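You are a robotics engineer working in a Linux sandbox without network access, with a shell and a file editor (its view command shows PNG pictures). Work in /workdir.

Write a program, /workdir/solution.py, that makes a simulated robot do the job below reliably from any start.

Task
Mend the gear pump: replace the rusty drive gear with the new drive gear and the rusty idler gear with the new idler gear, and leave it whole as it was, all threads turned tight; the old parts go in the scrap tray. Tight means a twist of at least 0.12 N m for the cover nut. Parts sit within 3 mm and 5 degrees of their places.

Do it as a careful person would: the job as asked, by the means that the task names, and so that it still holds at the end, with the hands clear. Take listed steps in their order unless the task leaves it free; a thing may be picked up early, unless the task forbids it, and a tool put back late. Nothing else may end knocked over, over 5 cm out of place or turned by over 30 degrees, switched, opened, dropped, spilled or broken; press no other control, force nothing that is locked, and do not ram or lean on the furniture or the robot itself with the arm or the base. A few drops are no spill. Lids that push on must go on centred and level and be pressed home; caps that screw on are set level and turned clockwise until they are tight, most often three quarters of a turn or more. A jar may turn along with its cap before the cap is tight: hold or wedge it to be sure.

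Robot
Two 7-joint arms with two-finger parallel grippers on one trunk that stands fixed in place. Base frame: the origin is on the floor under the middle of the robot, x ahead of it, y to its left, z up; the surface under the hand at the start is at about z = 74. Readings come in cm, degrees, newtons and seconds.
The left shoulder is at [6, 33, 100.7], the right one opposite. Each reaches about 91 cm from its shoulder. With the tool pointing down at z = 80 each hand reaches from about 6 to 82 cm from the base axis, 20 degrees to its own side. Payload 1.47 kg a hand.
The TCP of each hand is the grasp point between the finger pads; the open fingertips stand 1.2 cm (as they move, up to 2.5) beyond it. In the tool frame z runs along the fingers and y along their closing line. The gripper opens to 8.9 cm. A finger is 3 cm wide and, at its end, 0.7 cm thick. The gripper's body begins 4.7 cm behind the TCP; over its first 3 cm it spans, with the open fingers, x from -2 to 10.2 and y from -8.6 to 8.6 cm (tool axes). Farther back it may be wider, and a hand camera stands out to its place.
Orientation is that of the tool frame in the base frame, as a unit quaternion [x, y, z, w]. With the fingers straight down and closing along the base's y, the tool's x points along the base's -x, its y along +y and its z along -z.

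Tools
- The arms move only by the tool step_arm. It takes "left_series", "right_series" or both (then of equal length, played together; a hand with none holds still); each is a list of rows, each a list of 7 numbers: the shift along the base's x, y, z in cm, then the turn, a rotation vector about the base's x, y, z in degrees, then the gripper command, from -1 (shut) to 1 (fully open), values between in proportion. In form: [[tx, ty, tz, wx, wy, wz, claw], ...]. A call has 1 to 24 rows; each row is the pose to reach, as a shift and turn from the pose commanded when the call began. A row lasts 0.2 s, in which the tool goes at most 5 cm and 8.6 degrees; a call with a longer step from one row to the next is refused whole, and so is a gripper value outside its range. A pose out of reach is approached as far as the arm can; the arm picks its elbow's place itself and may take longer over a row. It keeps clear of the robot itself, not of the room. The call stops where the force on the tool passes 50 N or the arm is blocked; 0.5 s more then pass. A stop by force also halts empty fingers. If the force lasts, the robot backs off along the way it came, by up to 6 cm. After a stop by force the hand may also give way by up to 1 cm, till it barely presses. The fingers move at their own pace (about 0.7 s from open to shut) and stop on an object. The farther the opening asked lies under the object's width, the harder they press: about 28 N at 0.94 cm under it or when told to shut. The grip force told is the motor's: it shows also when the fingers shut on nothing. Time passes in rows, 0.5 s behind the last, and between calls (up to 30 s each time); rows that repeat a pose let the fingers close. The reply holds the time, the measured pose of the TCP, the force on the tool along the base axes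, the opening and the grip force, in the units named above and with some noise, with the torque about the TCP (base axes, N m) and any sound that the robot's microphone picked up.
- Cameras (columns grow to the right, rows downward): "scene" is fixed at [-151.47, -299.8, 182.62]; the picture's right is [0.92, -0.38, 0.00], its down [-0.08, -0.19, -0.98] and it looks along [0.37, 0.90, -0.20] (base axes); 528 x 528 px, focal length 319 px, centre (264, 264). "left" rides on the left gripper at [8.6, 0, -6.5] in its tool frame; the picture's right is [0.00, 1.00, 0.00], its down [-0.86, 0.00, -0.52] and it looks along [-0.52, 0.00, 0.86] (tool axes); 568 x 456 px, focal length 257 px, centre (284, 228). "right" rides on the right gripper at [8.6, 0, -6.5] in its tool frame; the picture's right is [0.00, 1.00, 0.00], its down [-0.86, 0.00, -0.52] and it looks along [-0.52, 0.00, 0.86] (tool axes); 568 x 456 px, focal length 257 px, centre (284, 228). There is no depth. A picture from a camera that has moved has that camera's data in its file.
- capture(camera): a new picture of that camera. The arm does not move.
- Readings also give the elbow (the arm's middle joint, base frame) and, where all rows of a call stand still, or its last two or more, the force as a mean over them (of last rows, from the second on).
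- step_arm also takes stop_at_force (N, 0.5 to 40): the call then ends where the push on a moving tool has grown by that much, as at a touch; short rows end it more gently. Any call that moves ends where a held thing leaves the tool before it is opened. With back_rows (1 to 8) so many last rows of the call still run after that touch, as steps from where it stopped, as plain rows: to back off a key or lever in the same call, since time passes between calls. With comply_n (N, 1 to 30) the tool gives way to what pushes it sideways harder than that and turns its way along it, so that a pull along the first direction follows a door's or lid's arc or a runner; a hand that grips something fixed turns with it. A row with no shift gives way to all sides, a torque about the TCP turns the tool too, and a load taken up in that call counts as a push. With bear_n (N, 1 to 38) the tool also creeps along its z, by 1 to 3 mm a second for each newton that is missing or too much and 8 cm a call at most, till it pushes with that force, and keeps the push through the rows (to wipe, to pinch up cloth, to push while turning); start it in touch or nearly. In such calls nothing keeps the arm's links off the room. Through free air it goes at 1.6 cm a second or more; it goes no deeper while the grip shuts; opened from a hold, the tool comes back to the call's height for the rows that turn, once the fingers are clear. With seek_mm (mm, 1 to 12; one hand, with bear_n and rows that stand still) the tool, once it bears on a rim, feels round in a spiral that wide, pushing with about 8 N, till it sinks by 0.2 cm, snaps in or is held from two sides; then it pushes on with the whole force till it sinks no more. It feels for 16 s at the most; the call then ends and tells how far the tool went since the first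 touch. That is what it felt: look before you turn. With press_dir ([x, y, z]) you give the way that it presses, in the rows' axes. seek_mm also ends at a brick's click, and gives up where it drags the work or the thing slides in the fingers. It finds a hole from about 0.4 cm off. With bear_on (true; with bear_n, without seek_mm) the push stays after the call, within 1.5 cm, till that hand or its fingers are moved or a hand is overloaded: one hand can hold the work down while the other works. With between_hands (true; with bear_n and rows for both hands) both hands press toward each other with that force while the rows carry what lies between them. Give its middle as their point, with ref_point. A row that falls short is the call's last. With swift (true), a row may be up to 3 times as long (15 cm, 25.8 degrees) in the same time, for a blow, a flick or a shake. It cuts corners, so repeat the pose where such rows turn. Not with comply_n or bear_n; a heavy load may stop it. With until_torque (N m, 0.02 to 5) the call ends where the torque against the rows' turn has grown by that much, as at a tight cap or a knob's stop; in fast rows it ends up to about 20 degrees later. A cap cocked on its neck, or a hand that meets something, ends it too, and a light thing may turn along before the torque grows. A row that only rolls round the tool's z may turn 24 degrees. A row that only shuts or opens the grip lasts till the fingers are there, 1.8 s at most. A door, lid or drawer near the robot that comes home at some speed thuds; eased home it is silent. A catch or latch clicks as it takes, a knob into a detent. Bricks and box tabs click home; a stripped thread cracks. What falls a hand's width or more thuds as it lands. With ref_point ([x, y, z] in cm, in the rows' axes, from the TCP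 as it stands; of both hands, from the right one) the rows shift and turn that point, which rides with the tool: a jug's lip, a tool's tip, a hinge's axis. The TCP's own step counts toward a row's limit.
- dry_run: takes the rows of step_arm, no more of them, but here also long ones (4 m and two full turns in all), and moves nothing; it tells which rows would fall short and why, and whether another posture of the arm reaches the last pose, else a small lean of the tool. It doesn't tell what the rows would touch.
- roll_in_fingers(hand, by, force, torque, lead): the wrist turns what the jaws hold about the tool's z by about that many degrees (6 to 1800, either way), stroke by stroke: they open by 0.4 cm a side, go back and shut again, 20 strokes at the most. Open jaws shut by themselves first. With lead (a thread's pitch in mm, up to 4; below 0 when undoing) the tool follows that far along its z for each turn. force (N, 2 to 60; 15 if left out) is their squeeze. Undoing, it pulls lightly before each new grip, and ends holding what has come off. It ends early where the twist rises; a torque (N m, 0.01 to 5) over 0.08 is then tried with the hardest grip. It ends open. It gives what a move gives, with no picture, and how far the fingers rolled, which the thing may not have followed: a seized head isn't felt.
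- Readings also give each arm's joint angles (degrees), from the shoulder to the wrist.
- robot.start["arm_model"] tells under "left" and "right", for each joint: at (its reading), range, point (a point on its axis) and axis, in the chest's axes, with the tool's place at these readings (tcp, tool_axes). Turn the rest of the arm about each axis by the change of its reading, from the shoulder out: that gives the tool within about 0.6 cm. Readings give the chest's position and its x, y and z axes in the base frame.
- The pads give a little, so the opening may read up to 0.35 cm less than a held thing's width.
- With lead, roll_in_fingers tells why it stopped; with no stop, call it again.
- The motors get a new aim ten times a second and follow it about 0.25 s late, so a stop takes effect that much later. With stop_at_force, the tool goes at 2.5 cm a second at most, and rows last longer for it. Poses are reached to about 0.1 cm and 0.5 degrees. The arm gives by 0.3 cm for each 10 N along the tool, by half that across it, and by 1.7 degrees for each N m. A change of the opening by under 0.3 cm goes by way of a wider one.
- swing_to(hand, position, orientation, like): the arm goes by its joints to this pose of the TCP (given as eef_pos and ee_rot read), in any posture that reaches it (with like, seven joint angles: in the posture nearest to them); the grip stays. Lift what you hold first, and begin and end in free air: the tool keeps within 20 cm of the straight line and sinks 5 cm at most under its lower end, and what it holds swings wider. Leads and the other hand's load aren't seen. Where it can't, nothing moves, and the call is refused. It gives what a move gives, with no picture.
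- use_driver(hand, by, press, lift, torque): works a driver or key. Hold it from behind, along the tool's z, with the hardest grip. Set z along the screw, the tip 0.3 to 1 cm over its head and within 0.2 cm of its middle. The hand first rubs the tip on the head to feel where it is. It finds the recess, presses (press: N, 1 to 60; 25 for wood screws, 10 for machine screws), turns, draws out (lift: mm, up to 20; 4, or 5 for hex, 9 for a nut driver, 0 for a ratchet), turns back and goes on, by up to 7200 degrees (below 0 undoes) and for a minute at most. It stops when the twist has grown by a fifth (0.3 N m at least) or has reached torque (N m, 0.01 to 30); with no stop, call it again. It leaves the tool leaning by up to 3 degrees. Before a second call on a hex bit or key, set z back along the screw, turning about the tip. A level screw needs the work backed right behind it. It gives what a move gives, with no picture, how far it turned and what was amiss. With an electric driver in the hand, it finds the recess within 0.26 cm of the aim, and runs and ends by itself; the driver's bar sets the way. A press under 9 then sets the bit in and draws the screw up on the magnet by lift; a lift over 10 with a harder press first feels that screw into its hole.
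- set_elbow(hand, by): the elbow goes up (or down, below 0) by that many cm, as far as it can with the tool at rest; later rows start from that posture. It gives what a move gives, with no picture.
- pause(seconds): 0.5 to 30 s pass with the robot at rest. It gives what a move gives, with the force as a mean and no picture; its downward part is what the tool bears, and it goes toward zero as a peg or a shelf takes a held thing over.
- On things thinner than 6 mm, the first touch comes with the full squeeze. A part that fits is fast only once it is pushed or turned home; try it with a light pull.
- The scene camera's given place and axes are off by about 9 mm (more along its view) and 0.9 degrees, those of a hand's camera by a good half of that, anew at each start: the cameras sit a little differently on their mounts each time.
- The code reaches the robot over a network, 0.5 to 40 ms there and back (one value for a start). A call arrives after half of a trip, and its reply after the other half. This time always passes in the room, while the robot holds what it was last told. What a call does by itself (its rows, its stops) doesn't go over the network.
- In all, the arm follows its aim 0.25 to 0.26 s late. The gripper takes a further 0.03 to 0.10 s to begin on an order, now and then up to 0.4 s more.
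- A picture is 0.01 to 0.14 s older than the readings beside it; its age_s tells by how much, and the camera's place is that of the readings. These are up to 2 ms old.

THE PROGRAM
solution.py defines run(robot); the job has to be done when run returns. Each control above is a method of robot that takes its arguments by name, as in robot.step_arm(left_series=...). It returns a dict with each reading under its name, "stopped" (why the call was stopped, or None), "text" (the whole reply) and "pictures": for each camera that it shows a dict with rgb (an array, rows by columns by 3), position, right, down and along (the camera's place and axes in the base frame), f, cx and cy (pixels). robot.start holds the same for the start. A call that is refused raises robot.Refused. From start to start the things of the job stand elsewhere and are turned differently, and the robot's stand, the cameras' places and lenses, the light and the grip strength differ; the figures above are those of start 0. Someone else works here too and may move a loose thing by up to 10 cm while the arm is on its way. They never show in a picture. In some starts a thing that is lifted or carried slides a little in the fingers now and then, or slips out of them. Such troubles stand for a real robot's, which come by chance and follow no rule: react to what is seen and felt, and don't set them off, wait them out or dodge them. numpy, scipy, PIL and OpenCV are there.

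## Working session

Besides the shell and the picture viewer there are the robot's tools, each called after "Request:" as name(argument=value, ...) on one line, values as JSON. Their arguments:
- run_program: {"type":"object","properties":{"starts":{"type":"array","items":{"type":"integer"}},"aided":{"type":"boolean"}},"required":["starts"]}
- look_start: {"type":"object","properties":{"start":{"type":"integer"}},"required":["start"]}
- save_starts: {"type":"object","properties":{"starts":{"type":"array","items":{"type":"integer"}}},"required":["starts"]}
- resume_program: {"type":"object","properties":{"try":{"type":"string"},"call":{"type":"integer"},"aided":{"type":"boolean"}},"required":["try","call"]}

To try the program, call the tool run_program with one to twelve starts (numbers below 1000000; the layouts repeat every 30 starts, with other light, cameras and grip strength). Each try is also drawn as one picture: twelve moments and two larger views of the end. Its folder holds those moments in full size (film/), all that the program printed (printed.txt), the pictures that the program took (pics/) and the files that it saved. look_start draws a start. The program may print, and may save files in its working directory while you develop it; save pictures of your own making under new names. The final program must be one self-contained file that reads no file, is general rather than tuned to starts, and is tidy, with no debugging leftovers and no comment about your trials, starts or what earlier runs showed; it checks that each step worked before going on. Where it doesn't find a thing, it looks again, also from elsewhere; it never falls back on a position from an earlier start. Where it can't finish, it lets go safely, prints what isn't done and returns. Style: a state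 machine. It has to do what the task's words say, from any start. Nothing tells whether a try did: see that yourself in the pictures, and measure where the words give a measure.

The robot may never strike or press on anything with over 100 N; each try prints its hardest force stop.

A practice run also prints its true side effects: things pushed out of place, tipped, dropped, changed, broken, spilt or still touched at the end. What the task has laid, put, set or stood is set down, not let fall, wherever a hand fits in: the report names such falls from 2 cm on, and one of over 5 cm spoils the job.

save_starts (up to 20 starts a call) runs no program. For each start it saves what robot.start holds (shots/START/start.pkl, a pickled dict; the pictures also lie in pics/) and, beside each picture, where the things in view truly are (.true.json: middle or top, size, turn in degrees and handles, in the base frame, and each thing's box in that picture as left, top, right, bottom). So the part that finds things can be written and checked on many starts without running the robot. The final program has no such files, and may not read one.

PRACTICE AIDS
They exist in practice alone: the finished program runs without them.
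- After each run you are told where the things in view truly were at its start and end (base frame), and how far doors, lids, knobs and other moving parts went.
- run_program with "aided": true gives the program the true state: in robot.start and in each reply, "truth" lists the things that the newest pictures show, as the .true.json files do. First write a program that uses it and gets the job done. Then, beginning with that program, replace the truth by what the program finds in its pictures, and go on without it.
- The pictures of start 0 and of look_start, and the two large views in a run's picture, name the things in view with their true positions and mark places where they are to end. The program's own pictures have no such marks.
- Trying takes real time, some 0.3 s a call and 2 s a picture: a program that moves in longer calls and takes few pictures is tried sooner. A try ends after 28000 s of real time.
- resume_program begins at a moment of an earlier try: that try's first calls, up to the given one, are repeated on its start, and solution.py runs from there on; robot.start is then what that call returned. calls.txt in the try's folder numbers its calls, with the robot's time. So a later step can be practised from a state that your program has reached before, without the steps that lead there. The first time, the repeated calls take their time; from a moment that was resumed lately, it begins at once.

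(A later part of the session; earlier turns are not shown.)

```bash
cd /workdir/dev; cat p5_scene.py
```

```text
# ---------------------------------------------------------------- the scene

CRUISE_Z = 13.5
Grip = namedtuple("Grip", "tool pinch width clear cost mounts")


def make_grip(height, yaw, lean, width, depth, cost=0.0, mounts=True):
    """A grip in a part's frame: the fingertips reach by depth past a point on the part's axis."""
    tool = backed(pose(Z * height, rot(Z * yaw) @ rot(Y * lean) @ DOWN), fingertip(width) - depth)
    return Grip(tool, Z * height, width, width + 1.5, cost, mounts)


@lru_cache(maxsize=None)
def grips(kind):
    """The ways to hold a part. After one that doesn't let it be mounted, it is set down and gripped anew."""
    if kind in ("plate", "cover"):
        return [make_grip(0.17, yaw, 0, FLANGE_W, 0) for yaw in (90, 270)]
    if kind == "nut":
        by_top = [make_grip(0.35, yaw, 0, NUT_FLATS, 0) for yaw in range(0, 360, 60)]
        across = [make_grip(1.0, yaw, lean, 1.85, 0.05, 3.0, False) for yaw in range(30, 360, 60) for lean in (-55, 55)]
        return by_top + across
    floor = TEETH_H / 2 + (0.5 if kind == "drive" else 0.3)
    by_top = [make_grip(floor + np.abs(compass(lean)) @ (0.8, 1.2, 0), yaw, lean, 2 * SHAFT_R, 0.8, abs(lean) / 20)
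              for yaw in range(0, 360, 15) for lean in range(-45, 46, 15)]
    across = [make_grip(height, yaw, side * lean, width, depth, cost + abs(lean - 90) / 40, False)
              for height, width, depth, cost in ((-0.3, 4.0, 1.2, 1.0), (-2.6, 2 * SHAFT_R, 0.9, 2.5))
              for yaw in range(15, 360, 30) for lean in range(75, 121, 15) for side in (1, -1)]
    return by_top + across


class Part:
    """A loose part. Its pose is in the base frame, or in the tool's frame while a hand holds it.

    It is in one of these: pump, stud (a nut not yet tight), bench (set aside), tray, loose, hand or lost.
    """

    def __init__(self, name, kind, seat, fitted=True):
        self.name, self.kind, self.model, self.seat = name, kind, MODELS[kind], seat
        self.pose, self.where = (seat, "pump") if fitted else (None, "lost")
        self.is_gear, self.is_flat = kind in GEAR_TOP, kind in ("plate", "cover")
        self.is_rusty = self.is_gear and fitted

    def spins(self, place):
        """A pose turned about the part's axis in small steps: through a tooth, a face, or a few degrees."""
        step = 5 if self.is_gear else 2 if self.is_flat else 10
        return [spun(place, step * k) for k in (0, 1, -1, 2, -2, 3)]

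    def turns(self, tilt):
        """The ways to hold the part with its axis so far from upright, when the tool only pitches and yaws."""
        level = DOWN @ self.pose[:3, :3]
        ways = [swing(level[:, 2], rot(Y * angle) @ Z) @ level for angle in {tilt, -tilt}]
        ways = [way for way in ways if angle_between(way @ self.pose[2, :3], -Z) < LEAN_LIMIT]
        return [rot(Z * yaw) @ way for way in ways for yaw in range(0, 360, 30)]


class Scene:
    """What is known of the bench and the things on it."""
    NEAR = 2.0

    def __init__(self):
        self.level = 74.0
        self.pump, self.fixtures, self.parts, self.bare = None, {}, [], None

    def set_pump(self, pump):
        """Lay out the parts of the closed pump, and the two new gears that are yet to be found."""
        self.pump, self.level = pump, pump[2, 3]
        self.nuts = [Part("cover nut", "nut", pump @ pose((0, y, LID_Z))) for y in (STUD_Y, -STUD_Y)]
        self.cover = Part("pump cover", "cover", pump @ pose(Z * (DECK_Z + PLATE_H)))
        self.plate = Part("wear plate", "plate", pump @ pose(Z * DECK_Z))
        seats = {"drive": pump @ pose((0, BORE_Y, DECK_Z - TEETH_H / 2)),
                 "idler": pump @ pose((0, -BORE_Y, DECK_Z - TEETH_H / 2), rot(Z * 15))}
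        self.rusty = [Part(f"rusty {kind} gear", kind, seat) for kind, seat in seats.items()]
        self.new = [Part(f"new {kind} gear", kind, seat, fitted=False) for kind, seat in seats.items()]
        self.parts = [*self.nuts, self.cover, self.plate, *self.rusty, *self.new]

    def placed(self, without=None):
        return [p for p in self.parts if p is not without and p.where not in ("hand", "lost")]

    def things(self, without=None):
        """The model and pose of all that stands on the bench."""
        return ([(MODELS["body"], self.pump)] * (self.pump is not None)
                + [(MODELS[name], where) for name, where in self.fixtures.items()]
                + [(p.model, p.pose) for p in self.placed(without)])

    def gaps(self, shape, tools):
        """How near a shape comes to the bench and to each thing, over some poses of the tool."""
        points = np.vstack([apply(tool, shape) for tool in tools])
        return np.array([min(points[:, 2].min() - self.level, self.NEAR)]
                        + [model.gap(apply(inv(where), points), self.NEAR) for model, where in self.things()])

    def crowding(self, shape, tools):
        """A cost for coming near things; infinite for touching one."""
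        gaps = self.gaps(shape, tools)
        return np.inf if gaps.min() < 0.08 else (0.5 / (gaps + 0.25) - 0.5 / (self.NEAR + 0.25)).sum()

    def rise_to_cruise(self, shape, tool):
        """How far the tool has to go up to be over all that stands on the bench, but for the leaflet."""
        return max(0.0, self.level + CRUISE_Z - apply(tool, shape)[:, 2].min())

    def over_pump(self, spot, margin=0.0):
        return bool((np.abs(apply(inv(self.pump), spot)[:2]) < np.add((5.0, 8.5), margin)).all())

    def room_in_tray(self, points):
        """How far the points are inside the tray's walls."""
        return ((6.1, 8.6) - np.abs(apply(inv(self.fixtures["tray"]), points)[:, :2]).max(0)).min()

    def floors(self, spot, radius):
        """The heights of the level surfaces near a spot, on which a fallen part may lie."""
        heights = [0.0]
        if self.over_pump(spot, radius):
            heights += [1.0, DECK_Z + PLATE_H * (self.plate.where == "pump") + COVER_H * (self.cover.where == "pump")]
        for name, height in (("tray", TRAY_FLOOR), ("rack", 3.5)):
            if MODELS[name].gap(apply(inv(self.fixtures[name]), [spot + Z * 0.2]), radius) < radius / 2:
                heights.append(height)
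        return heights

    def whereabouts(self, part):
        """What it means for the job that a part has been found in its present pose."""
        off = inv(part.seat) @ part.pose
        if np.hypot(*off[:2, 3]) < 0.45 and off[2, 2] > 0.99 and off[2, 3] < (1.15 if part.kind == "nut" else 0.4):
            return "stud" if part.kind == "nut" else "pump"
        inside = self.room_in_tray(apply(part.pose, part.model.corners)) > -0.3
        return "tray" if part.is_rusty and inside else "loose"

    def seats(self, part):
        """The poses in which a part fits. An idler's teeth have to go between those of the drive gear."""
        if part.is_flat:
            return [part.seat]
        mesh = -heading(self.new[0].pose[:3, 0]) + heading(self.pump[:3, 0]) if part.kind == "idler" else 0.0
        return [spun(part.seat, mesh + angle) for angle in range(0, 360, 30)]

    def free_places(self, part, turn, shoulders):
        """The best few poses with this turn for a part on bare bench within reach, each with a cost."""
        grid, free = bench_grid(self.level), (self.bare > 0).astype(np.uint8)
        for model, where in self.things():
            cv2.fillConvexPoly(free, hull(bench_cells(apply(where, model.corners))[:, ::-1]).astype(np.int32), 0)
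        for gear in self.placed():
            if gear.is_gear and gear.where == "loose":
                free[np.linalg.norm((grid - gear.pose[:3, 3])[..., :2], axis=2) < (4 if gear.pose[2, 2] > 0.9 else 7)] = 0
        clear = 0.5 * ndimage.distance_transform_edt(free)
        spots = grid[::3, ::3][clear[::3, ::3] > 2.5]
        cells = bench_cells(spots[:, None] + part.model.corners @ turn.T)
        room = clear[cells[..., 0], cells[..., 1]].min(1)
        reach = np.array([np.linalg.norm((spots - shoulder)[:, :2], axis=1) for shoulder in shoulders])
        costs = (np.linalg.norm(spots - self.pump[:3, 3], axis=1) / 8 - room.clip(0, 6 if part.is_flat else 8)
                 + (reach.max(0) - 55).clip(0) / 3 + (36 - reach.min(0)).clip(0) / 2)
        return [(costs[k], resting(part.model, turn, spots[k])) for k in np.argsort(costs)
                if room[k] > 2.5 and reach[:, k].max() < 65][:12:4]

    def tray_places(self, gear, turn):
        """The best few poses with this turn for a gear on the tray's floor, each with a cost."""
        tray, places = self.fixtures["tray"], []
        near = [p for p in self.placed() if flat_distance(p.pose[:3, 3], tray[:3, 3]) < 15]
        empty = all(p.where != "tray" for p in near)
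        for x, y in ((x, y) for x in (-2, 0, 2) for y in (-4.5, -2, 2, 4.5)):
            place = resting(gear.model, turn, apply(tray, (x, y, TRAY_FLOOR)))
            fallen = np.vstack([apply(p, gear.model.corners) for p in (place, laid_flat(place))])
            room = min([self.room_in_tray(fallen)] + [p.model.gap(apply(inv(p.pose), fallen), 4) - 0.7 for p in near])
            if room > 0.4:
                places.append((1 / room - empty * abs(y) / 3, place))
        return sorted(places, key=lambda p: p[0])[:2]


def laid_flat(place):
    return pose(place[:3, 3], swing(place[:3, 2], place[:3, 2] * (1, 1, 0)) @ place[:3, :3])
```

```bash
cd /workdir/dev; sed -n 1,480p p6_job.py
```

```text
# -------------------------------------------------------- the state machine

TIGHT = 0.12
FIRST_TOUCH = {"drive": 2.9, "idler": 2.9, "plate": 4.6, "cover": 3.8, "nut": 1.4}
THREAD_START = 0.95


class Repair:
    """Each state is a method that does one step, checks it and returns the next state."""
    SEEN = 0.35
    PATIENCE = 8

    def __init__(self, robot):
        self.robot, self.scene = robot, Scene()
        readings = dict(robot.start)
        self.hands = self.left, self.right = [Hand(robot, side, readings) for side in ("left", "right")]
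        self.views = [View(readings["pictures"][hand.side], hand.mount, hand.opening) for hand in self.hands]
        self.jobs, self.skipped, self.setbacks = None, [], 0
        self.dice = np.random.default_rng(0)

    def run(self, state):
        while state:
            try:
                state = state()
            except Exception as trouble:
                print(f"In {state.__name__}: {trouble}")
                self.setbacks += 1
                state = self.recover if self.setbacks <= self.PATIENCE else self.finish

    @property
    def part(self):
        return self.jobs[0][0]

    @property
    def goal(self):
        return self.jobs[0][1]

    @property
    def holder(self):
        return next((hand for hand in self.hands if hand.part), None)

    def other(self, hand):
        return self.right if hand is self.left else self.left

    # -- getting about

    def go(self, hand, goal, then=()):
        """Travel to a pose by the lowest clear way; returns whether there is one."""
        scene, shape = self.scene, hand.shape(FULL_OPENING)
        needed = scene.gaps(shape, [hand.aim, goal]).clip(None, 1.8) - 0.2
        near = flat_distance(hand.aim[:3, 3], goal[:3, 3]) < 3 and np.linalg.norm(rotvec(goal @ inv(hand.aim))) < 10
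        routes = [[]] if near else []
        for extra, pull in ((0, 0), (4, 0), (2, 6), (9, 3), (7, 12), (16, 16)):
            tops = [lifted(p, scene.rise_to_cruise(shape, p)) for p in (hand.aim, goal)]
            overs = [shifted(p, Z * extra + pull * unit((hand.shoulder - p[:3, 3]) * (1, 1, 0))) for p in tops]
            routes.append([tops[0], *overs, tops[1]])
        for route in routes:
            stations = [hand.aim, *route, goal]
            stations = [b for a, b in zip(stations, stations[1:]) if not np.allclose(a, b)] or [goal]
            poses = hand.path(hand.aim, *stations)
            if (scene.gaps(shape, poses) >= needed).all() and hand.can_follow(poses + hand.path(goal, *then)):
                hand.asked = hand.asked if hand.part else FULL_OPENING
                hand.move(*stations)
                hand.raise_elbow()
                return True
        return False

    def approach(self, options):
        """Take the cheapest of some (cost, hand, hover pose, final pose, note) that can be reached.

        After repeated setbacks the choice is shuffled. The hand ends at the hover pose; returns it and the note.
        """
        shuffle = 0.7 * max(0, self.setbacks - 1)
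        options = sorted((o for o in options if np.isfinite(o[0])), key=lambda o: o[0] + shuffle * self.dice.random())
        for fresh in (False, True):
            for hand in dict.fromkeys(o[1] for o in options):
                self.park(self.other(hand))
                if fresh:
                    self.park(hand, afresh=True)
                for _, _, hover, final, note in [o for o in options if o[1] is hand][:8]:
                    if self.go(hand, hover, then=[final]):
                        return hand, note
        raise Trouble("no hand has a clear way there")

    def park(self, hand, afresh=False):
        """Take a hand out of the other's way, and sort out its posture if that has gone askew."""
        goal = hand.posed(np.array([42.0, 48.0 * hand.sign, self.scene.level + 31]), 0)
        high = hand.aim[2, 3] > goal[2, 3]
        if not hand.parked and not (afresh and high) and not self.go(hand, goal):
            hand.move(lifted(hand.aim, max(0.0, goal[2, 3] - hand.aim[2, 3])))
            afresh = True
        if afresh or abs(hand.read("joint angles")[2]) > 45:
            hand.untangle(goal)
        hand.parked = True

    def withdraw(self, hand):
        """Go straight up, away from whatever the fingers have been at. A load that is stuck stays behind."""
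        rise = min(7.0, self.scene.rise_to_cruise(hand.shape(hand.asked), hand.aim))
        top = lifted(hand.aim, rise)
        if rise > 0.1 and hand.part and hand.feel(top, 15, pace=0.5):
            hand.release("lost")
        if rise > 0.1 and not hand.part:
            hand.move(top)

    def nearest_hand(self, spot):
        return min(self.hands, key=lambda h: flat_distance(spot, h.shoulder) - 12 * (h is self.left) + 5 * h.parked)

    # -- looking

    def peer(self, hand, target, distance, count):
        """Pictures of a point from different sides."""
        views, shape = [], hand.shape(FULL_OPENING)
        tools = [backed(hand.posed(target, twist, leaning(target - hand.shoulder, lean)), distance + farther)
                 for twist in range(-135, 136, 30) for lean in (0, 15, 30) for farther in (0, 6)]
        costs = [self.scene.crowding(shape, [tool]) + np.linalg.norm(tool[:3, 3] - target) / 2 for tool in tools]
        for _ in range(count):
            sides = [view.camera[:3, 3] - target for view in views]
            apart = [min([40] + [angle_between((t @ CAMERA)[:3, 3] - target, side) for side in sides]) for t in tools]
            self.approach([(cost + hand.strain(t) - a / 5, hand, t, t, None) for cost, t, a in zip(costs, tools, apart)])
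            views.append(hand.look())
        return views

    def overview(self, hand, x, y, twist=-140):
        """A picture from high over a point of the bench; the usual twist looks away from the robot."""
        tools = [hand.posed(np.array([x - back, y, self.scene.level + 28]), twist * hand.sign) for back in (0, 5, 10)]
        self.approach([(20 * k, hand, tool, tool, None) for k, tool in enumerate(tools)])
        return hand.look()

    def sweep(self):
        """Pictures of the whole bench, from places that differ from one try to the next."""
        shift = 3.0 * (self.setbacks % 3)
        return [self.overview(hand, x + shift, y * hand.sign, twist)
                for hand in self.hands for x, y, twist in ((42, 25, -140), (42, 0, -140), (46, 12, 0))]

    def confirm(self, part, place, score):
        if score < self.SEEN:
            part.where = "lost"
            raise Trouble(f"the {part.name} is not where it was")
        part.pose = place

    def sight(self, hand, part):
        """Check in a new picture that a loose part is where it is thought to be, and note just how it lies."""
        views, others = [hand.look()], self.scene.things(without=part)
        starts = [part.pose] + search(part.model, views, part.spins(part.pose), 1.2, 0.1, 1.5, others)[:2]
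        self.confirm(part, *best_fit(part.model, views, starts, LEVEL, others))

    def fit_on_seat(self, views, part, near):
        starts = [lifted(place, height) for height in (0, -0.4, 0.4) for place in part.spins(near)]
        return best_fit(part.model, views, starts, SEATED, self.scene.things(without=part))

    def sight_fitted(self, hand, part):
        """Check in a new picture that a part is in line with its seat; returns how high over it."""
        self.confirm(part, *self.fit_on_seat([hand.look()], part, part.pose))
        height = max(0.0, part.pose[2, 3] - part.seat[2, 3])
        part.pose = pose(part.seat[:3, 3] + Z * height, rot(Z * heading(part.pose[:3, 0])))
        return height

    def load_has_slid(self, hand):
        """Check in a new picture how the held part lies in the fingers."""
        view, part = hand.look(), hand.part
        pinch = pose(apply(part.pose, hand.grip.pinch))
        pitched = [view.tool @ pinch @ pose(turn=rot(Y * a)) @ inv(pinch) @ part.pose for a in range(-28, 29, 7)]
        rough = search(part.model, [view], pitched, 1.5, 0.12, 1.5, plane=view.tool[:3, (0, 2)].T)[:3]
        spin = 0.5 + 6 * np.abs(part.pose[:3, 2]) * part.is_gear
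        place, score = best_fit(part.model, [view], [part.pose] + [inv(view.tool) @ p for p in rough],
                                (0.5, 0.03, 0.5, spin[0], 10.0, spin[2]), held=True)
        ends = [Z * z for z in (part.model.corners[:, 2].min(), 0)] if part.is_gear else part.model.corners
        slid = score >= self.SEEN and np.linalg.norm(apply(place, ends) - apply(part.pose, ends), axis=1).max() > 0.33
        if slid:
            part.pose = place
        return slid

    def tray_has_moved(self, hand):
        """Check in the hand's last picture where the tray stands; if that is in doubt, look with a free hand."""
        scene, model, old = self.scene, MODELS["tray"], self.scene.fixtures["tray"]
        tray, score = fit(model, [hand.view], old, LEVEL, (4, 3, 2, 2))
        elsewhere, rival = home_in(model, [hand.view], [spun(old, a) for a in range(-27, 28, 9)], 12)
        if score < self.SEEN or rival > score + 0.05 and flat_distance(elsewhere[:3, 3], tray[:3, 3]) > 0.7:
            views = self.peer(self.other(hand) if hand.part else hand, old[:3, 3], 22, 2)
            tray, score = find_fixture("tray", views, old[:3, 3], 16)
            if score < 0.25:
                raise Trouble("the scrap tray is not to be seen")
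            tray = spun(tray, 180 * (tray[:3, 0] @ old[:3, 0] < 0))
        for part in scene.parts:
            if part.where == "tray":
                part.pose = tray @ inv(old) @ part.pose
        scene.fixtures["tray"] = tray
        return np.abs(apply(tray, model.corners) - apply(old, model.corners)).max() > 0.8

    def candidates(self, views, part, spot, radius):
        """The (kind, pose, agreement) of what looks most like the part on each surface near a spot."""
        scene, others = self.scene, self.scene.things()
        for height in scene.floors(spot, radius) if self.jobs else [0.0]:
            if part.is_gear:
                yield find_gear(views, spot + Z * height, radius, others)
            elif part.kind == "nut":
                yield part.kind, *find_nut(views, spot + Z * height, radius, others)
            elif height == 0:
                yield part.kind, *find_flat(part.model, views, spot, radius + 8, others)
        if self.jobs and scene.over_pump(spot, radius):
            for height in (0, 0.7, 1.4) if part.kind == "nut" else (0,):
                yield part.kind, *self.fit_on_seat(views, part, lifted(part.seat, height))
            if part.kind != "nut":
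                yield part.kind, *find_cocked(part.model, views, [spun(part.seat, a) for a in (-10, 0, 10)], others)

    def examine(self, spot, radius, wanted):
        """Look closely round a spot on the bench; returns whether one of the wanted parts is there."""
        scene = self.scene
        height = 7 if self.jobs and scene.over_pump(spot) else 4
        views = self.peer(self.nearest_hand(spot), spot + Z * height, 9 + radius, 3)
        self.views += views
        for kind, place, score in sorted(self.candidates(views, wanted[0], spot, radius), key=lambda c: -c[2]):
            taken = any(np.linalg.norm((place - p.pose)[:3, 3]) < 0.7 for p in scene.placed())
            for part in wanted:
                if part.kind == kind and score >= self.SEEN + 0.1 * (height > 4) and not taken and (
                        not part.is_gear or not self.jobs or looks_rusty(views, place) == part.is_rusty):
                    turned = part.kind == "plate" and place[:3, 0] @ part.pose[:3, 0] < 0
                    part.pose = spun(place, 180 * turned)
                    part.where = scene.whereabouts(part)
                    return True
        return False

    def clues(self, part):
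        """Spots where a lost part may be, with radii; each is worked out only when those before have failed."""
        scene = self.scene
        last = np.r_[part.pose[:2, 3], scene.level]

        def suspects(views):
            if part.is_flat:
                spots = [find_flat(part.model, views, last, 35, scene.things())[0][:3, 3] * (1, 1, 0) + Z * scene.level]
            else:
                spots = strangers(views, scene.things(), scene.level)[:6]
            return [(spot, 2.5) for spot in sorted(spots, key=lambda s: flat_distance(s, last)) if self.within_reach(spot)]

        yield last, 4.0
        yield from suspects(self.views[-3:])[:3]
        yield from sorted(((p[:3, 3], 8.0) for p in (scene.pump, scene.fixtures["tray"])),
                          key=lambda clue: flat_distance(clue[0], last))
        yield from suspects(self.sweep())

    def within_reach(self, spot):
        return min(flat_distance(spot, hand.shoulder) for hand in self.hands) < 78

    # -- states: finding things

    def find_pump(self):
        scene = self.scene
        found = [f for view in self.views for f in find_pump(view, scene.level)]
        for hand in self.hands:
            self.park(hand, afresh=True)
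        if max([0] + [score for _, score in found]) < 0.62 or self.setbacks:
            self.views = self.sweep()
            found = [f for view in self.views for f in find_pump(view, scene.level)]
        if not found:
            raise Trouble("the pump is not to be seen")
        scene.set_pump(max(found, key=lambda f: f[1])[0])
        return self.calibrate

    def calibrate(self):
        """Work out how each camera sits, and where exactly the pump stands."""
        scene = self.scene
        for hand in (self.right, self.left):
            x, y, _ = middle = scene.pump[:3, 3]
            wide = self.overview(hand, x - 6, y + 16 * hand.sign)
            views = self.peer(hand, middle + Z * 7, 12, 4) + [wide]
            pump, score = calibrate(views, scene.pump)
            if score < 0.5:
                raise Trouble(f"the {hand.side} camera's pictures don't agree with the pump")
            hand.mount.known = True
            scene.set_pump(pump)
            self.views = [wide] + self.views + views[:-1]
        return self.survey

    def survey(self):
        """Find the tray, the rack, the leaflet, the free bench and the new gears."""
        scene = self.scene
        if self.setbacks:
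            self.views = self.sweep() + self.views[:4]
        for name, offset in (("tray", -5 * Y), ("rack", -5 * Y), ("leaflet", 22 * X)):
            scene.fixtures[name], score = find_fixture(name, self.views[:6 if self.setbacks else 4],
                                                       scene.pump[:3, 3] + offset, 36)
            if name == "tray" and score < 0.25:
                raise Trouble("the scrap tray is not to be seen")
        scene.bare = bare_bench(self.views, scene.level)
        spots = [s for s in strangers(self.views, scene.things(), scene.level) if self.within_reach(s)][:6]
        for spot in sorted(spots[:2], key=lambda s: self.nearest_hand(s).parked) + spots[2:]:
            wanted = [gear for gear in scene.new if gear.where == "lost"]
            if wanted and all(flat_distance(spot, g.pose[:3, 3]) > 4 for g in scene.new if g not in wanted):
                self.examine(spot, 2.5, wanted)
        if any(gear.where == "lost" for gear in scene.new):
            raise Trouble("a new gear is not to be seen")
        for name in ("tray", "rack"):
            scene.fixtures[name], _ = fit(MODELS[name], self.views, scene.fixtures[name], LEVEL, (3, 2, 2))
        self.jobs = ([(part, "bench") for part in (*scene.nuts, scene.cover, scene.plate)]
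                     + [(gear, "tray") for gear in scene.rusty]
                     + [(part, "pump") for part in (*scene.new, scene.plate, scene.cover, *scene.nuts)])
        self.setbacks = 0
        return self.choose

    def hunt(self):
        """Find a part that has been moved or dropped: first round its last place, then all over the bench."""
        part, self.views = self.part, []
        if any(self.examine(spot, radius, [part]) for spot, radius in self.clues(part)):
            return self.choose
        if self.goal == "tray" and self.setbacks > 1:
            self.skipped.append(self.jobs.pop(0))
            return self.choose
        raise Trouble(f"the {part.name} is not to be seen")

    # -- states: the work

    def choose(self):
        """Decide the next step from where the part in question is, and where it has to go."""
        while self.jobs and self.part.where == self.goal:
            self.jobs.pop(0)
            self.setbacks = 0
        if not self.jobs:
            return self.finish
        part, hand = self.part, self.holder
        if part.where == "lost":
            return self.hunt
        if part.kind == "nut" and part.where in ("pump", "stud"):
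            return self.tighten if self.goal == "pump" else self.unscrew
        if not hand:
            return self.pick_up
        hand.deliveries += 1
        if self.goal == "tray" and hand.deliveries <= 3:
            return self.scrap
        if self.goal == "pump" and hand.deliveries <= 2 and hand.grip.mounts and hand.serves(part.seat):
            return self.mount
        return self.set_aside

    def reach_for(self, part, hands, bias):
        """Bring the best hand over a part; returns the hand and its grip."""
        options = []
        for hand in hands:
            for grip in grips(part.kind):
                tool = part.pose @ grip.tool
                hover = lifted(tool, 5.5)
                cost = hand.strain(tool, hover) if tool[2, 2] < -0.4 else np.inf
                if np.isfinite(cost):
                    cost += self.scene.crowding(hand_points(grip.clear), [tool, lifted(tool, 2.5), hover])
                    options.append((cost + grip.cost + bias(hand, grip, tool), hand, hover, tool, grip))
        return self.approach(options)

    def close_in(self, hand, tool, opening):
        """Go down to a grip from over it, ready to stop at a touch."""
        hand.asked = opening
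        hand.move(lifted(tool, 4.5))
        if hand.feel(tool, 6, pace=0.45) and hand.tool[2, 3] > tool[2, 3] + 0.35:
            raise Trouble("the fingers met something on their way down")

    def pick_up(self):
        scene, part = self.scene, self.part

        def detour(hand, grip, _):
            regrip = self.goal == "pump" and not (grip.mounts and hand.serves(part.seat))
            return 7 * regrip + 2.5 * (hand is self.right)

        for _ in range(3):
            planned = part.pose
            hand, grip = self.reach_for(part, self.hands, detour)
            if part.where != "pump":
                self.sight(hand, part)
            if np.linalg.norm((part.pose - planned)[:3, 3]) < 0.5:
                break
        lift = 5.0 if scene.over_pump(part.pose[:3, 3]) else 1.0
        self.close_in(hand, part.pose @ grip.tool, grip.clear)
        hand.take(part, grip, part.pose)
        if hand.feel(lifted(hand.aim, lift), 15, pace=0.5):
            raise Trouble(f"the {part.name} does not lift")
        return self.choose

    def carry_over(self, hand, places):
        """Bring the held part over the best of the (cost, pose) that places() offers; returns that pose."""
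        scene = self.scene
        for _ in range(2):
            shape, body, options = hand.shape(None), hand_points(hand.grip.clear), []
            for cost, place in places():
                tool = place @ inv(hand.part.pose)
                hover = lifted(tool, scene.rise_to_cruise(shape, tool))
                cost += hand.strain(tool, hover)
                if np.isfinite(cost):
                    cost += scene.crowding(body, [lifted(tool, h) for h in (0.1, 3, 6)] + [hover])
                    options.append((cost, hand, hover, tool, place))
            _, place = self.approach(options)
            if not self.load_has_slid(hand):
                break
        return place

    def put_down(self, hand, place, where):
        """Lower the held part from right over a place until it rests there, and let go."""
        part = hand.part
        tool = place @ inv(part.pose)
        hand.move(lifted(tool, 2.5))
        touched = hand.feel(lifted(tool, -1.5), 3, pace=0.25)
        off = abs(hand.tool[2, 3] - tool[2, 3])
        if not touched or off > 0.8 + 0.7 * (hand.deliveries - 1):
            self.scene.bare[np.linalg.norm(bench_grid(place[2, 3]) - place[:3, 3], axis=2) < 5] = 0
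            raise Trouble(f"the {part.name} did not come to rest where it should")
        hand.release(where if off < 0.8 else "lost")
        part.pose = lifted(part.pose, place[2, 3] - part.pose[2, 3])
        self.withdraw(hand)

    def set_aside(self):
        """Set the held part down on bare bench within the left hand's reach, as upright as the grip allows."""
        scene, hand, part = self.scene, self.holder, self.part
        tilts = {0: 0.0, 90: 6.0} if part.is_gear else {0: 0.0, 15: 3.0} if part.kind == "nut" else {0: 0.0}

        def places():
            for tilt, penalty in tilts.items():
                for turn in part.turns(tilt):
                    for cost, place in scene.free_places(part, turn, (hand.shoulder, self.left.shoulder)):
                        top_away = turn[:, 2] @ unit((place[:3, 3] - self.left.shoulder) * (1, 1, 0))
                        yield cost + penalty + 2 * top_away, place

        place = self.carry_over(hand, places)
        self.put_down(hand, place, "lost" if place[2, 2] < 0.99 else "bench" if self.goal == "bench" else "loose")
        if self.goal != "bench":
            self.setbacks += 1
        return self.choose if self.setbacks <= self.PATIENCE else self.finish

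    def scrap(self):
        """Lay the held gear down in the tray."""
        scene, hand, gear = self.scene, self.holder, self.part

        def places():
            return [(cost + max(0, 66 - tilt) / 8, place) for tilt in (48, 58, 66, 90)
                    for turn in gear.turns(tilt) for cost, place in scene.tray_places(gear, turn)]

        place = self.carry_over(hand, places)
        if self.tray_has_moved(hand) or hand.parked:
            place = self.carry_over(hand, places)
        self.put_down(hand, place, "tray")
        hand.look()
        if self.tray_has_moved(hand):
            gear.where = "lost"
        return self.choose

    def lower_home(self, hand, tool):
        """Lower the held part until the tool is at this pose, feeling for the way in; returns whether it got there."""
        part = hand.part
        home = THREAD_START + 0.25 if part.kind == "nut" else 0.4
        hand.move(lifted(tool, min(FIRST_TOUCH[part.kind] + 2.5, hand.aim[2, 3] - tool[2, 3])))
        for attempt in range(4):
            if attempt:
                hand.seek(6 if part.is_flat else 8)
            height = hand.tool[2, 3] - tool[2, 3]
            if height > home and not hand.feel(lifted(hand.aim, home - 1.2 - height), 4):
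                return False
            if hand.tool[2, 3] - tool[2, 3] < home:
                return part.kind != "nut" or hand.feel(lifted(hand.aim, 0.9), 4, pace=0.15)
        return False

    def mount(self):
        """Fit the held part into or onto the pump."""
        scene, hand, part = self.scene, self.holder, self.part
        seat = self.carry_over(hand, lambda: [(0.0, seat) for seat in scene.seats(part)])
        if not self.lower_home(hand, seat @ inv(part.pose)):
            raise Trouble(f"the {part.name} does not go home")
        if part.kind == "nut":
            hand.release("stud")
            part.pose = pose(seat[:3, 3] + Z * THREAD_START, rot(Z * heading(part.pose[:3, 0])))
            return self.choose
        hand.release("pump")
        part.pose = seat
        self.withdraw(hand)
        if self.sight_fitted(hand, part) > 0.35:
            part.where = "lost"
            raise Trouble(f"the {part.name} is not down on its seat")
        part.pose[2, 3] = seat[2, 3]
        return self.choose

    def grip_nut(self, way):
        """Shut the left hand's fingers on a nut on its stud, for turning it up (1) or down (-1)."""
        nut = self.part
        for hand in self.hands:
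            self.withdraw(hand)
        hand, grip = self.reach_for(nut, [self.left],
```

```bash
cd /workdir/dev; sed -n 481,1200p p6_job.py; cat dbg.py build.sh
```

```text
                                    lambda h, g, tool: way * h.twist_and_lean(tool)[0] / 20 if g.mounts else np.inf)
        self.sight_fitted(hand, nut)
        self.close_in(hand, nut.pose @ grip.tool, grip.clear)
        self.regrip(hand, nut, grip, hand.twist_and_lean(hand.aim)[0])
        return hand, grip

    def stroke(self, hand, nut, to_twist, pace=ROW_ROLL, pull=0.0, **options):
        """Turn the gripped nut along its thread until the wrist has this twist; returns whether that was stopped."""
        start, angle = hand.aim, to_twist - hand.twist_and_lean(hand.aim)[0]
        rise = max(PITCH * angle / 360, nut.seat[2, 3] - nut.pose[2, 3])
        poses = [lifted(spun(start, -angle * f), rise * f) for f in shares(abs(angle) / pace)]
        poses += [lifted(poses[-1], pull)] * (3 if pull else 0)
        stopped = any(hand.send(poses[k:k + 24], **options) for k in range(0, len(poses), 24))
        turned = hand.twist_and_lean(hand.aim)[0] - to_twist + angle
        nut.pose = lifted(spun(nut.pose, turned), rise * turned / angle)
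        return stopped

    def regrip(self, hand, nut, grip, twist):
        """Open, roll by whole faces of the nut to about this twist, and shut again."""
        rise = nut.pose[2, 3] + grip.tool[2, 3] - hand.aim[2, 3]
        angle = 60 * round((twist - hand.twist_and_lean(hand.aim)[0]) / 60)
        poses = [lifted(spun(hand.aim, -angle * f), rise * f) for f in (0, *shares(abs(angle) / ROW_ROLL))]
        hand.send(poses + poses[-1:], [grip.clear] * len(poses) + [0.0])
        if abs(hand.opening - grip.width) > 0.35:
            nut.where = "lost"
            raise Trouble("the fingers missed the nut")

    def unscrew(self):
        nut = self.part
        hand, grip = self.grip_nut(1)
        nut.where = "stud"
        for _ in range(14):
            if self.stroke(hand, nut, TWIST_LIMIT, pull=0.25):
                raise Trouble("the nut does not turn")
            if hand.force[2] > -1.5:
                top = hand.aim
                if not hand.feel(lifted(top, 1.2), 5):
                    hand.take(nut, grip, hand.tool @ inv(grip.tool))
                    return self.choose
                hand.move(top)
            self.regrip(hand, nut, grip, -TWIST_LIMIT)
        raise Trouble("the nut does not come off")

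    def tighten(self):
        """Run the nut down until it bites, then draw it up in small steps to twice the twist that is asked."""
        nut = self.part
        hand, grip = self.grip_nut(-1)
        for _ in range(14):
            slow = nut.pose[2, 3] - nut.seat[2, 3] < 0.2
            if self.stroke(hand, nut, -TWIST_LIMIT, 8 if slow else ROW_ROLL, until_torque=0.15):
                break
            self.regrip(hand, nut, grip, TWIST_LIMIT)
        else:
            raise Trouble("the nut does not get tight")
        twists = [0.0]
        while np.mean(twists[-2:]) < 2 * TIGHT and len(twists) < 14:
            hand.send([spun(hand.aim, 2.5)])
            nut.pose = spun(nut.pose, -2.5)
            twists.append(hand.read("wrist_torque")[2])
        hand.set_fingers(grip.clear)
        self.withdraw(hand)
        if self.sight_fitted(hand, nut) > 0.25 or np.mean(twists[-2:]) < 2 * TIGHT:
            raise Trouble("the nut is not tight on the cover")
        nut.where = "pump"
        return self.choose

    # -- states: trouble and the end

    def recover(self):
        """Get the hands clear, then go on from what is known."""
        for hand in self.hands:
            if not hand.parked:
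                if not hand.part and hand.asked < 1:
                    hand.set_fingers(3.2)
                self.withdraw(hand)
        if self.jobs is not None:
            return self.choose
        return self.survey if self.left.mount.known else self.find_pump

    def finish(self):
        """Leave nothing in the hands, take them clear of the work and tell how things stand."""
        undone = self.skipped + (self.jobs or [])
        steps = [self.recover, lambda: self.holder and self.set_aside(), lambda: self.park(self.left),
                 lambda: self.park(self.right)]
        for step in steps:
            try:
                step()
            except Exception as trouble:
                print(f"In finish: {trouble}")
        if self.jobs is None:
            print("Not done: the things of the job were not all found, so the pump is as it was.")
        elif undone:
            print("Not done: " + "; ".join(f"{part.name} to the {goal}" for part, goal in undone) + ".")
        else:
            print("The pump is mended.")


def run(robot):
    repair = Repair(robot)
    repair.run(repair.find_pump)

# ---- dev harness
import pickle as _pk, time as _tm, base64 as _b64, zlib as _zl, traceback as _tb, builtins as _bi
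np.set_printoptions(suppress=True,precision=2,linewidth=200)
_T0=_tm.time(); _LOG=open('log.txt','w'); _G={'calls':0,'time':0,'pics':0,'truth':None,'job':None}
def log(*a): _LOG.write(f"[{_G['calls']:3d} t{_G['time']:6.1f} r{_tm.time()-_T0:4.0f}] "+' '.join(map(str,a))+'\n'); _LOG.flush()
def print(*a): log('PRINT',*a); _bi.print(f"t{_G['time']}",*a)
def pv(P): return f"{P[:3,3]} {rotvec(P).round(1)}"
class _Proxy:
    def __init__(s,r): s._r=r; s.start=r.start; s.Refused=r.Refused
    def __getattr__(s,n):
        f=getattr(s._r,n)
        def g(**k):
            try: r=f(**k)
            except s.Refused as e:
                log('REFUSED',n,e); raise
            finally: _G['calls']+=1
            if n=='dry_run':
                if 'every row is in reach' not in r: log('   dry',str(r)[:160])
                return r
            _G['time']=r.get('time',_G['time'])
            if n=='capture':
                _G['truth']=r.get('truth'); return r
            side=k.get('hand') or ('left' if 'left_series' in k else 'right' if 'right_series' in k else None)
            if side:
                o={a:b for a,b in k.items() if 'series' not in a and a not in('hand','like','position','orientation')}
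                snd=[f'{a}={b}' for a,b in r.items() if 'sound' in a or 'heard' in a]
                log(f"   {n[:5]} {side[0]} n{len(k.get(side+'_series',[]))}",o or '',np.array(r[side+'_eef_pos']),'F',r.get(side+'_mean force',r[side+'_contact_force']),'T',r[side+'_wrist_torque'],'op',r[side+'_opening'],r[side+'_gripper_force'],'j',np.round(r[side+'_joint angles']).astype(int).tolist(),(r['stopped'] or '').replace('the force on the tool changed by as much as was asked; the commanded pose now','FORCE;')[:150],*snd)
            return r
        return g
def _wrap(cls,name,after):
    f=getattr(cls,name)
    def g(s,*a,**k):
        r=f(s,*a,**k); after(s,r,*a,**k); return r
    g.__name__=name; setattr(cls,name,g)
_look=Hand.look
def _look2(s):
    v=_look(s); _G['pics']+=1; v.n=_G['pics']; j=_G['job']
    pic={'rgb':v.rgb,'f':v.focal,'cx':v.centre[0]+.5,'cy':v.centre[1]+.5,'position':v.reported[:3,3],'right':v.reported[:3,0],'down':v.reported[:3,1],'along':v.reported[:3,2]}
    _pk.dump({'pic':pic,'cam':s.side,'opening':v.opening,'truth':_G['truth'],'mount':s.mount.error,'pump':j.scene.pump,'fixtures':dict(j.scene.fixtures),'level':j.scene.level,'parts':[(p.name,p.kind,p.where,p.pose) for p in j.scene.parts]},open(f"v{v.n:03d}.pkl",'wb'))
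    log('  LOOK',v.n,s.side,'aim-tool',difference(s.aim,s.tool)); return v
Hand.look=_look2
def _truth(name):
    return ' | '.join(f"{t['centre']} y{t['yaw']} t{t['tilt']}" for t in (_G['truth'] or []) if t['name']==name)
_bf=best_fit
def best_fit(model,views,starts,slack,others=(),held=False):
    t=_tm.time(); r=_bf(model,views,starts,slack,others,held); part=_G['job'].part
    P=views[0].tool@r[0] if held else r[0]; c=(model.corners[:,2].min()+model.corners[:,2].max())/2
    log('  REFIT',part.name,'held' if held else 'seated' if slack is SEATED else '','score %.2f'%r[1],'change',(r[0]-starts[0])[:3,3],rotvec(r[0]@inv(starts[0])).round(1),'mid',apply(P,[0,0,c]),'y%.1f t%.1f'%(heading(P[:3,0]),angle_between(P[:3,2],Z)),'TRUE',_truth(part.name),'%.1fs'%(_tm.time()-t))
    return r
_wrap(Repair,'load_has_slid',lambda s,r,h: r and log('  SLID'))
_wrap(Repair,'tray_has_moved',lambda s,r,h: log('  TRAY moved',r,pv(s.scene.fixtures['tray']),'TRUE',_truth('scrap tray')))
_wrap(Repair,'examine',lambda s,r,spot,rad,w: log('  EXAMINE',spot,rad,r,[(p.name,p.where) for p in w]))
_wrap(Repair,'reach_for',lambda s,r,part,*a: log('  GRIP',r[0].side,'width',r[1].width,'mounts',r[1].mounts,'lean in part %.0f'%angle_between(r[1].tool[:3,2],-Z),'twist,lean',*np.round([(t:=r[0].twist_and_lean(r[0].aim))[0],np.linalg.norm(t[1])]),'gaps',s.scene.gaps(hand_points(r[1].clear),[part.pose@r[1].tool]).min().round(2)))
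_wrap(Repair,'carry_over',lambda s,r,h,pl: log('  PLACE',r[:3,3],'tilt %.0f'%angle_between(r[:3,2],Z),'twist,lean',*np.round([(t:=h.twist_and_lean(h.aim))[0],np.linalg.norm(t[1])]),'cam %.1f'%h.aim[2,0]))
def _wrapf(name,fmt):
    f=globals()[name]
    def g(*a,**k):
        t=_tm.time(); r=f(*a,**k); log('  '+name.upper(),fmt(r,*a),'%.1fs'%(_tm.time()-t)); return r
    globals()[name]=g
_wrapf('calibrate',lambda r,views,p:f"{pv(r[0])} score {r[1]:.2f} mount {pv(views[0].mount.error)}")
_wrapf('find_fixture',lambda r,name,*a:f"{name} {pv(r[0])} {r[1]:.2f}")
_wrapf('strangers',lambda r,*a:[p[:2].tolist() for p in r])
_wrapf('find_gear',lambda r,*a:f"{r[0]} {r[1][:3,3]} axis {r[1][:3,2]} {r[2]:.2f} TRUE {_truth(_G['job'].part.name if _G['job'].jobs else 'new '+r[0]+' gear')}")
for _n in ('find_flat','find_nut','find_cocked'): _wrapf(_n,lambda r,*a:f"{pv(r[0])} {r[1]:.2f} TRUE {_truth(_G['job'].part.name)}")
_wrapf('looks_rusty',lambda r,*a:r)
_wrapf('find_pump',lambda r,*a:[(p[:2,3].round(1).tolist(),round(s,2)) for p,s in r])
def _dump(j,name):
    sc=j.scene; ix=lambda p: None if p is None else sc.parts.index(p)
    if j.jobs is None: return
    d={'state':name,'pump':sc.pump,'fixtures':sc.fixtures,'bare':np.minimum(sc.bare*10,255).astype(np.uint8),'parts':[{k:v for k,v in vars(p).items() if k!='model'} for p in sc.parts],'jobs':[(ix(p),g) for p,g in j.jobs],'pics':_G['pics'],'calls':_G['calls'],
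       'hands':[{'error':h.mount.error,'aim':h.aim,'asked':h.asked,'part':ix(h.part),'grip':tuple(h.grip) if h.grip else None,'parked':h.parked,'deliveries':h.deliveries} for h in j.hands],'readings':{k:v for k,v in j.left.readings.items() if k not in('pictures','truth','text')}}
    open(f"s{_G['calls']:04d}_{name}.b64",'w').write(_b64.b64encode(_zl.compress(_pk.dumps(d))).decode())
def _restore(robot,blob):
    d=_pk.loads(_zl.decompress(_b64.b64decode(blob))); j=Repair.__new__(Repair); j.robot=robot; j.scene=sc=Scene(); j.views=[]; j.setbacks=0; j.skipped=[]; j.dice=np.random.default_rng(0)
    rd=d['readings']; j.hands=j.left,j.right=[Hand(robot,s,rd) for s in('left','right')]
    sc.set_pump(d['pump']); sc.fixtures=d['fixtures']; sc.bare=d['bare']/10
    for p,v in zip(sc.parts,d['parts']):
        vars(p).update(v)
        if p in sc.new and p.where=='bench': p.where='loose'
    j.jobs=[(sc.parts[i],g) for i,g in d['jobs']]; _G['pics']=d['pics']; _G['calls']=d['calls']
    for h,v in zip(j.hands,d['hands']):
        h.mount.error=v['error']; h.mount.known=True; h.aim=v['aim']; h.asked=v['asked']; h.parked=v['parked']; h.settled=False; h.deliveries=v.get('deliveries',1)
        h.part=None if v['part'] is None else sc.parts[v['part']]; h.grip=Grip(*v['grip']) if v['grip'] else None
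    return j,d['state']
def _state(name):
    f=getattr(Repair,name)
    def g(s):
        if name!='choose':
            log('STATE',name,s.part.name if s.jobs else ''); _dump(s,name)
            if _tm.time()-_T0>globals().get('LIMIT',2000): log('TIME LIMIT'); return None
            if globals().get('STOP') and STOP(s,name): return None
        try: return f(s)
        except Trouble: raise
        except Exception: log(_tb.format_exc()); raise
    g.__name__=name; setattr(Repair,name,g)
for _n in 'find_pump calibrate survey hunt choose pick_up set_aside scrap mount unscrew tighten hand_over recover inspect finish give_up'.split():
    if hasattr(Repair,_n): _state(_n)
Repair.PATIENCE=5
def run(robot):
    robot=_Proxy(robot)
    if globals().get('BLOB'): j,st=_restore(robot,BLOB)
    else: j,st=Repair(robot),'find_pump'
    _G['job']=j
    if globals().get('SCRIPT'): return SCRIPT(j)
    j.run(getattr(j,st))
#!/bin/bash
# usage: build.sh [final|dev] [state.b64] [extra.py]
cd /workdir/dev
cat p0_head.py p1_models.py p2_vision.py p3_find.py p4_hand.py p5_scene.py p6_job.py > ../solution.py
if [ "$1" != final ]; then cat dbg.py >> ../solution.py
  [ -n "$2" ] && [ "$2" != - ] && echo "BLOB='$(cat $2)'" >> ../solution.py
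  [ -n "$3" ] && cat $3 >> ../solution.py
fi
cd /tmp && python3 -c "exec(compile(open('/workdir/solution.py').read(),'s','exec'))" && echo built
```

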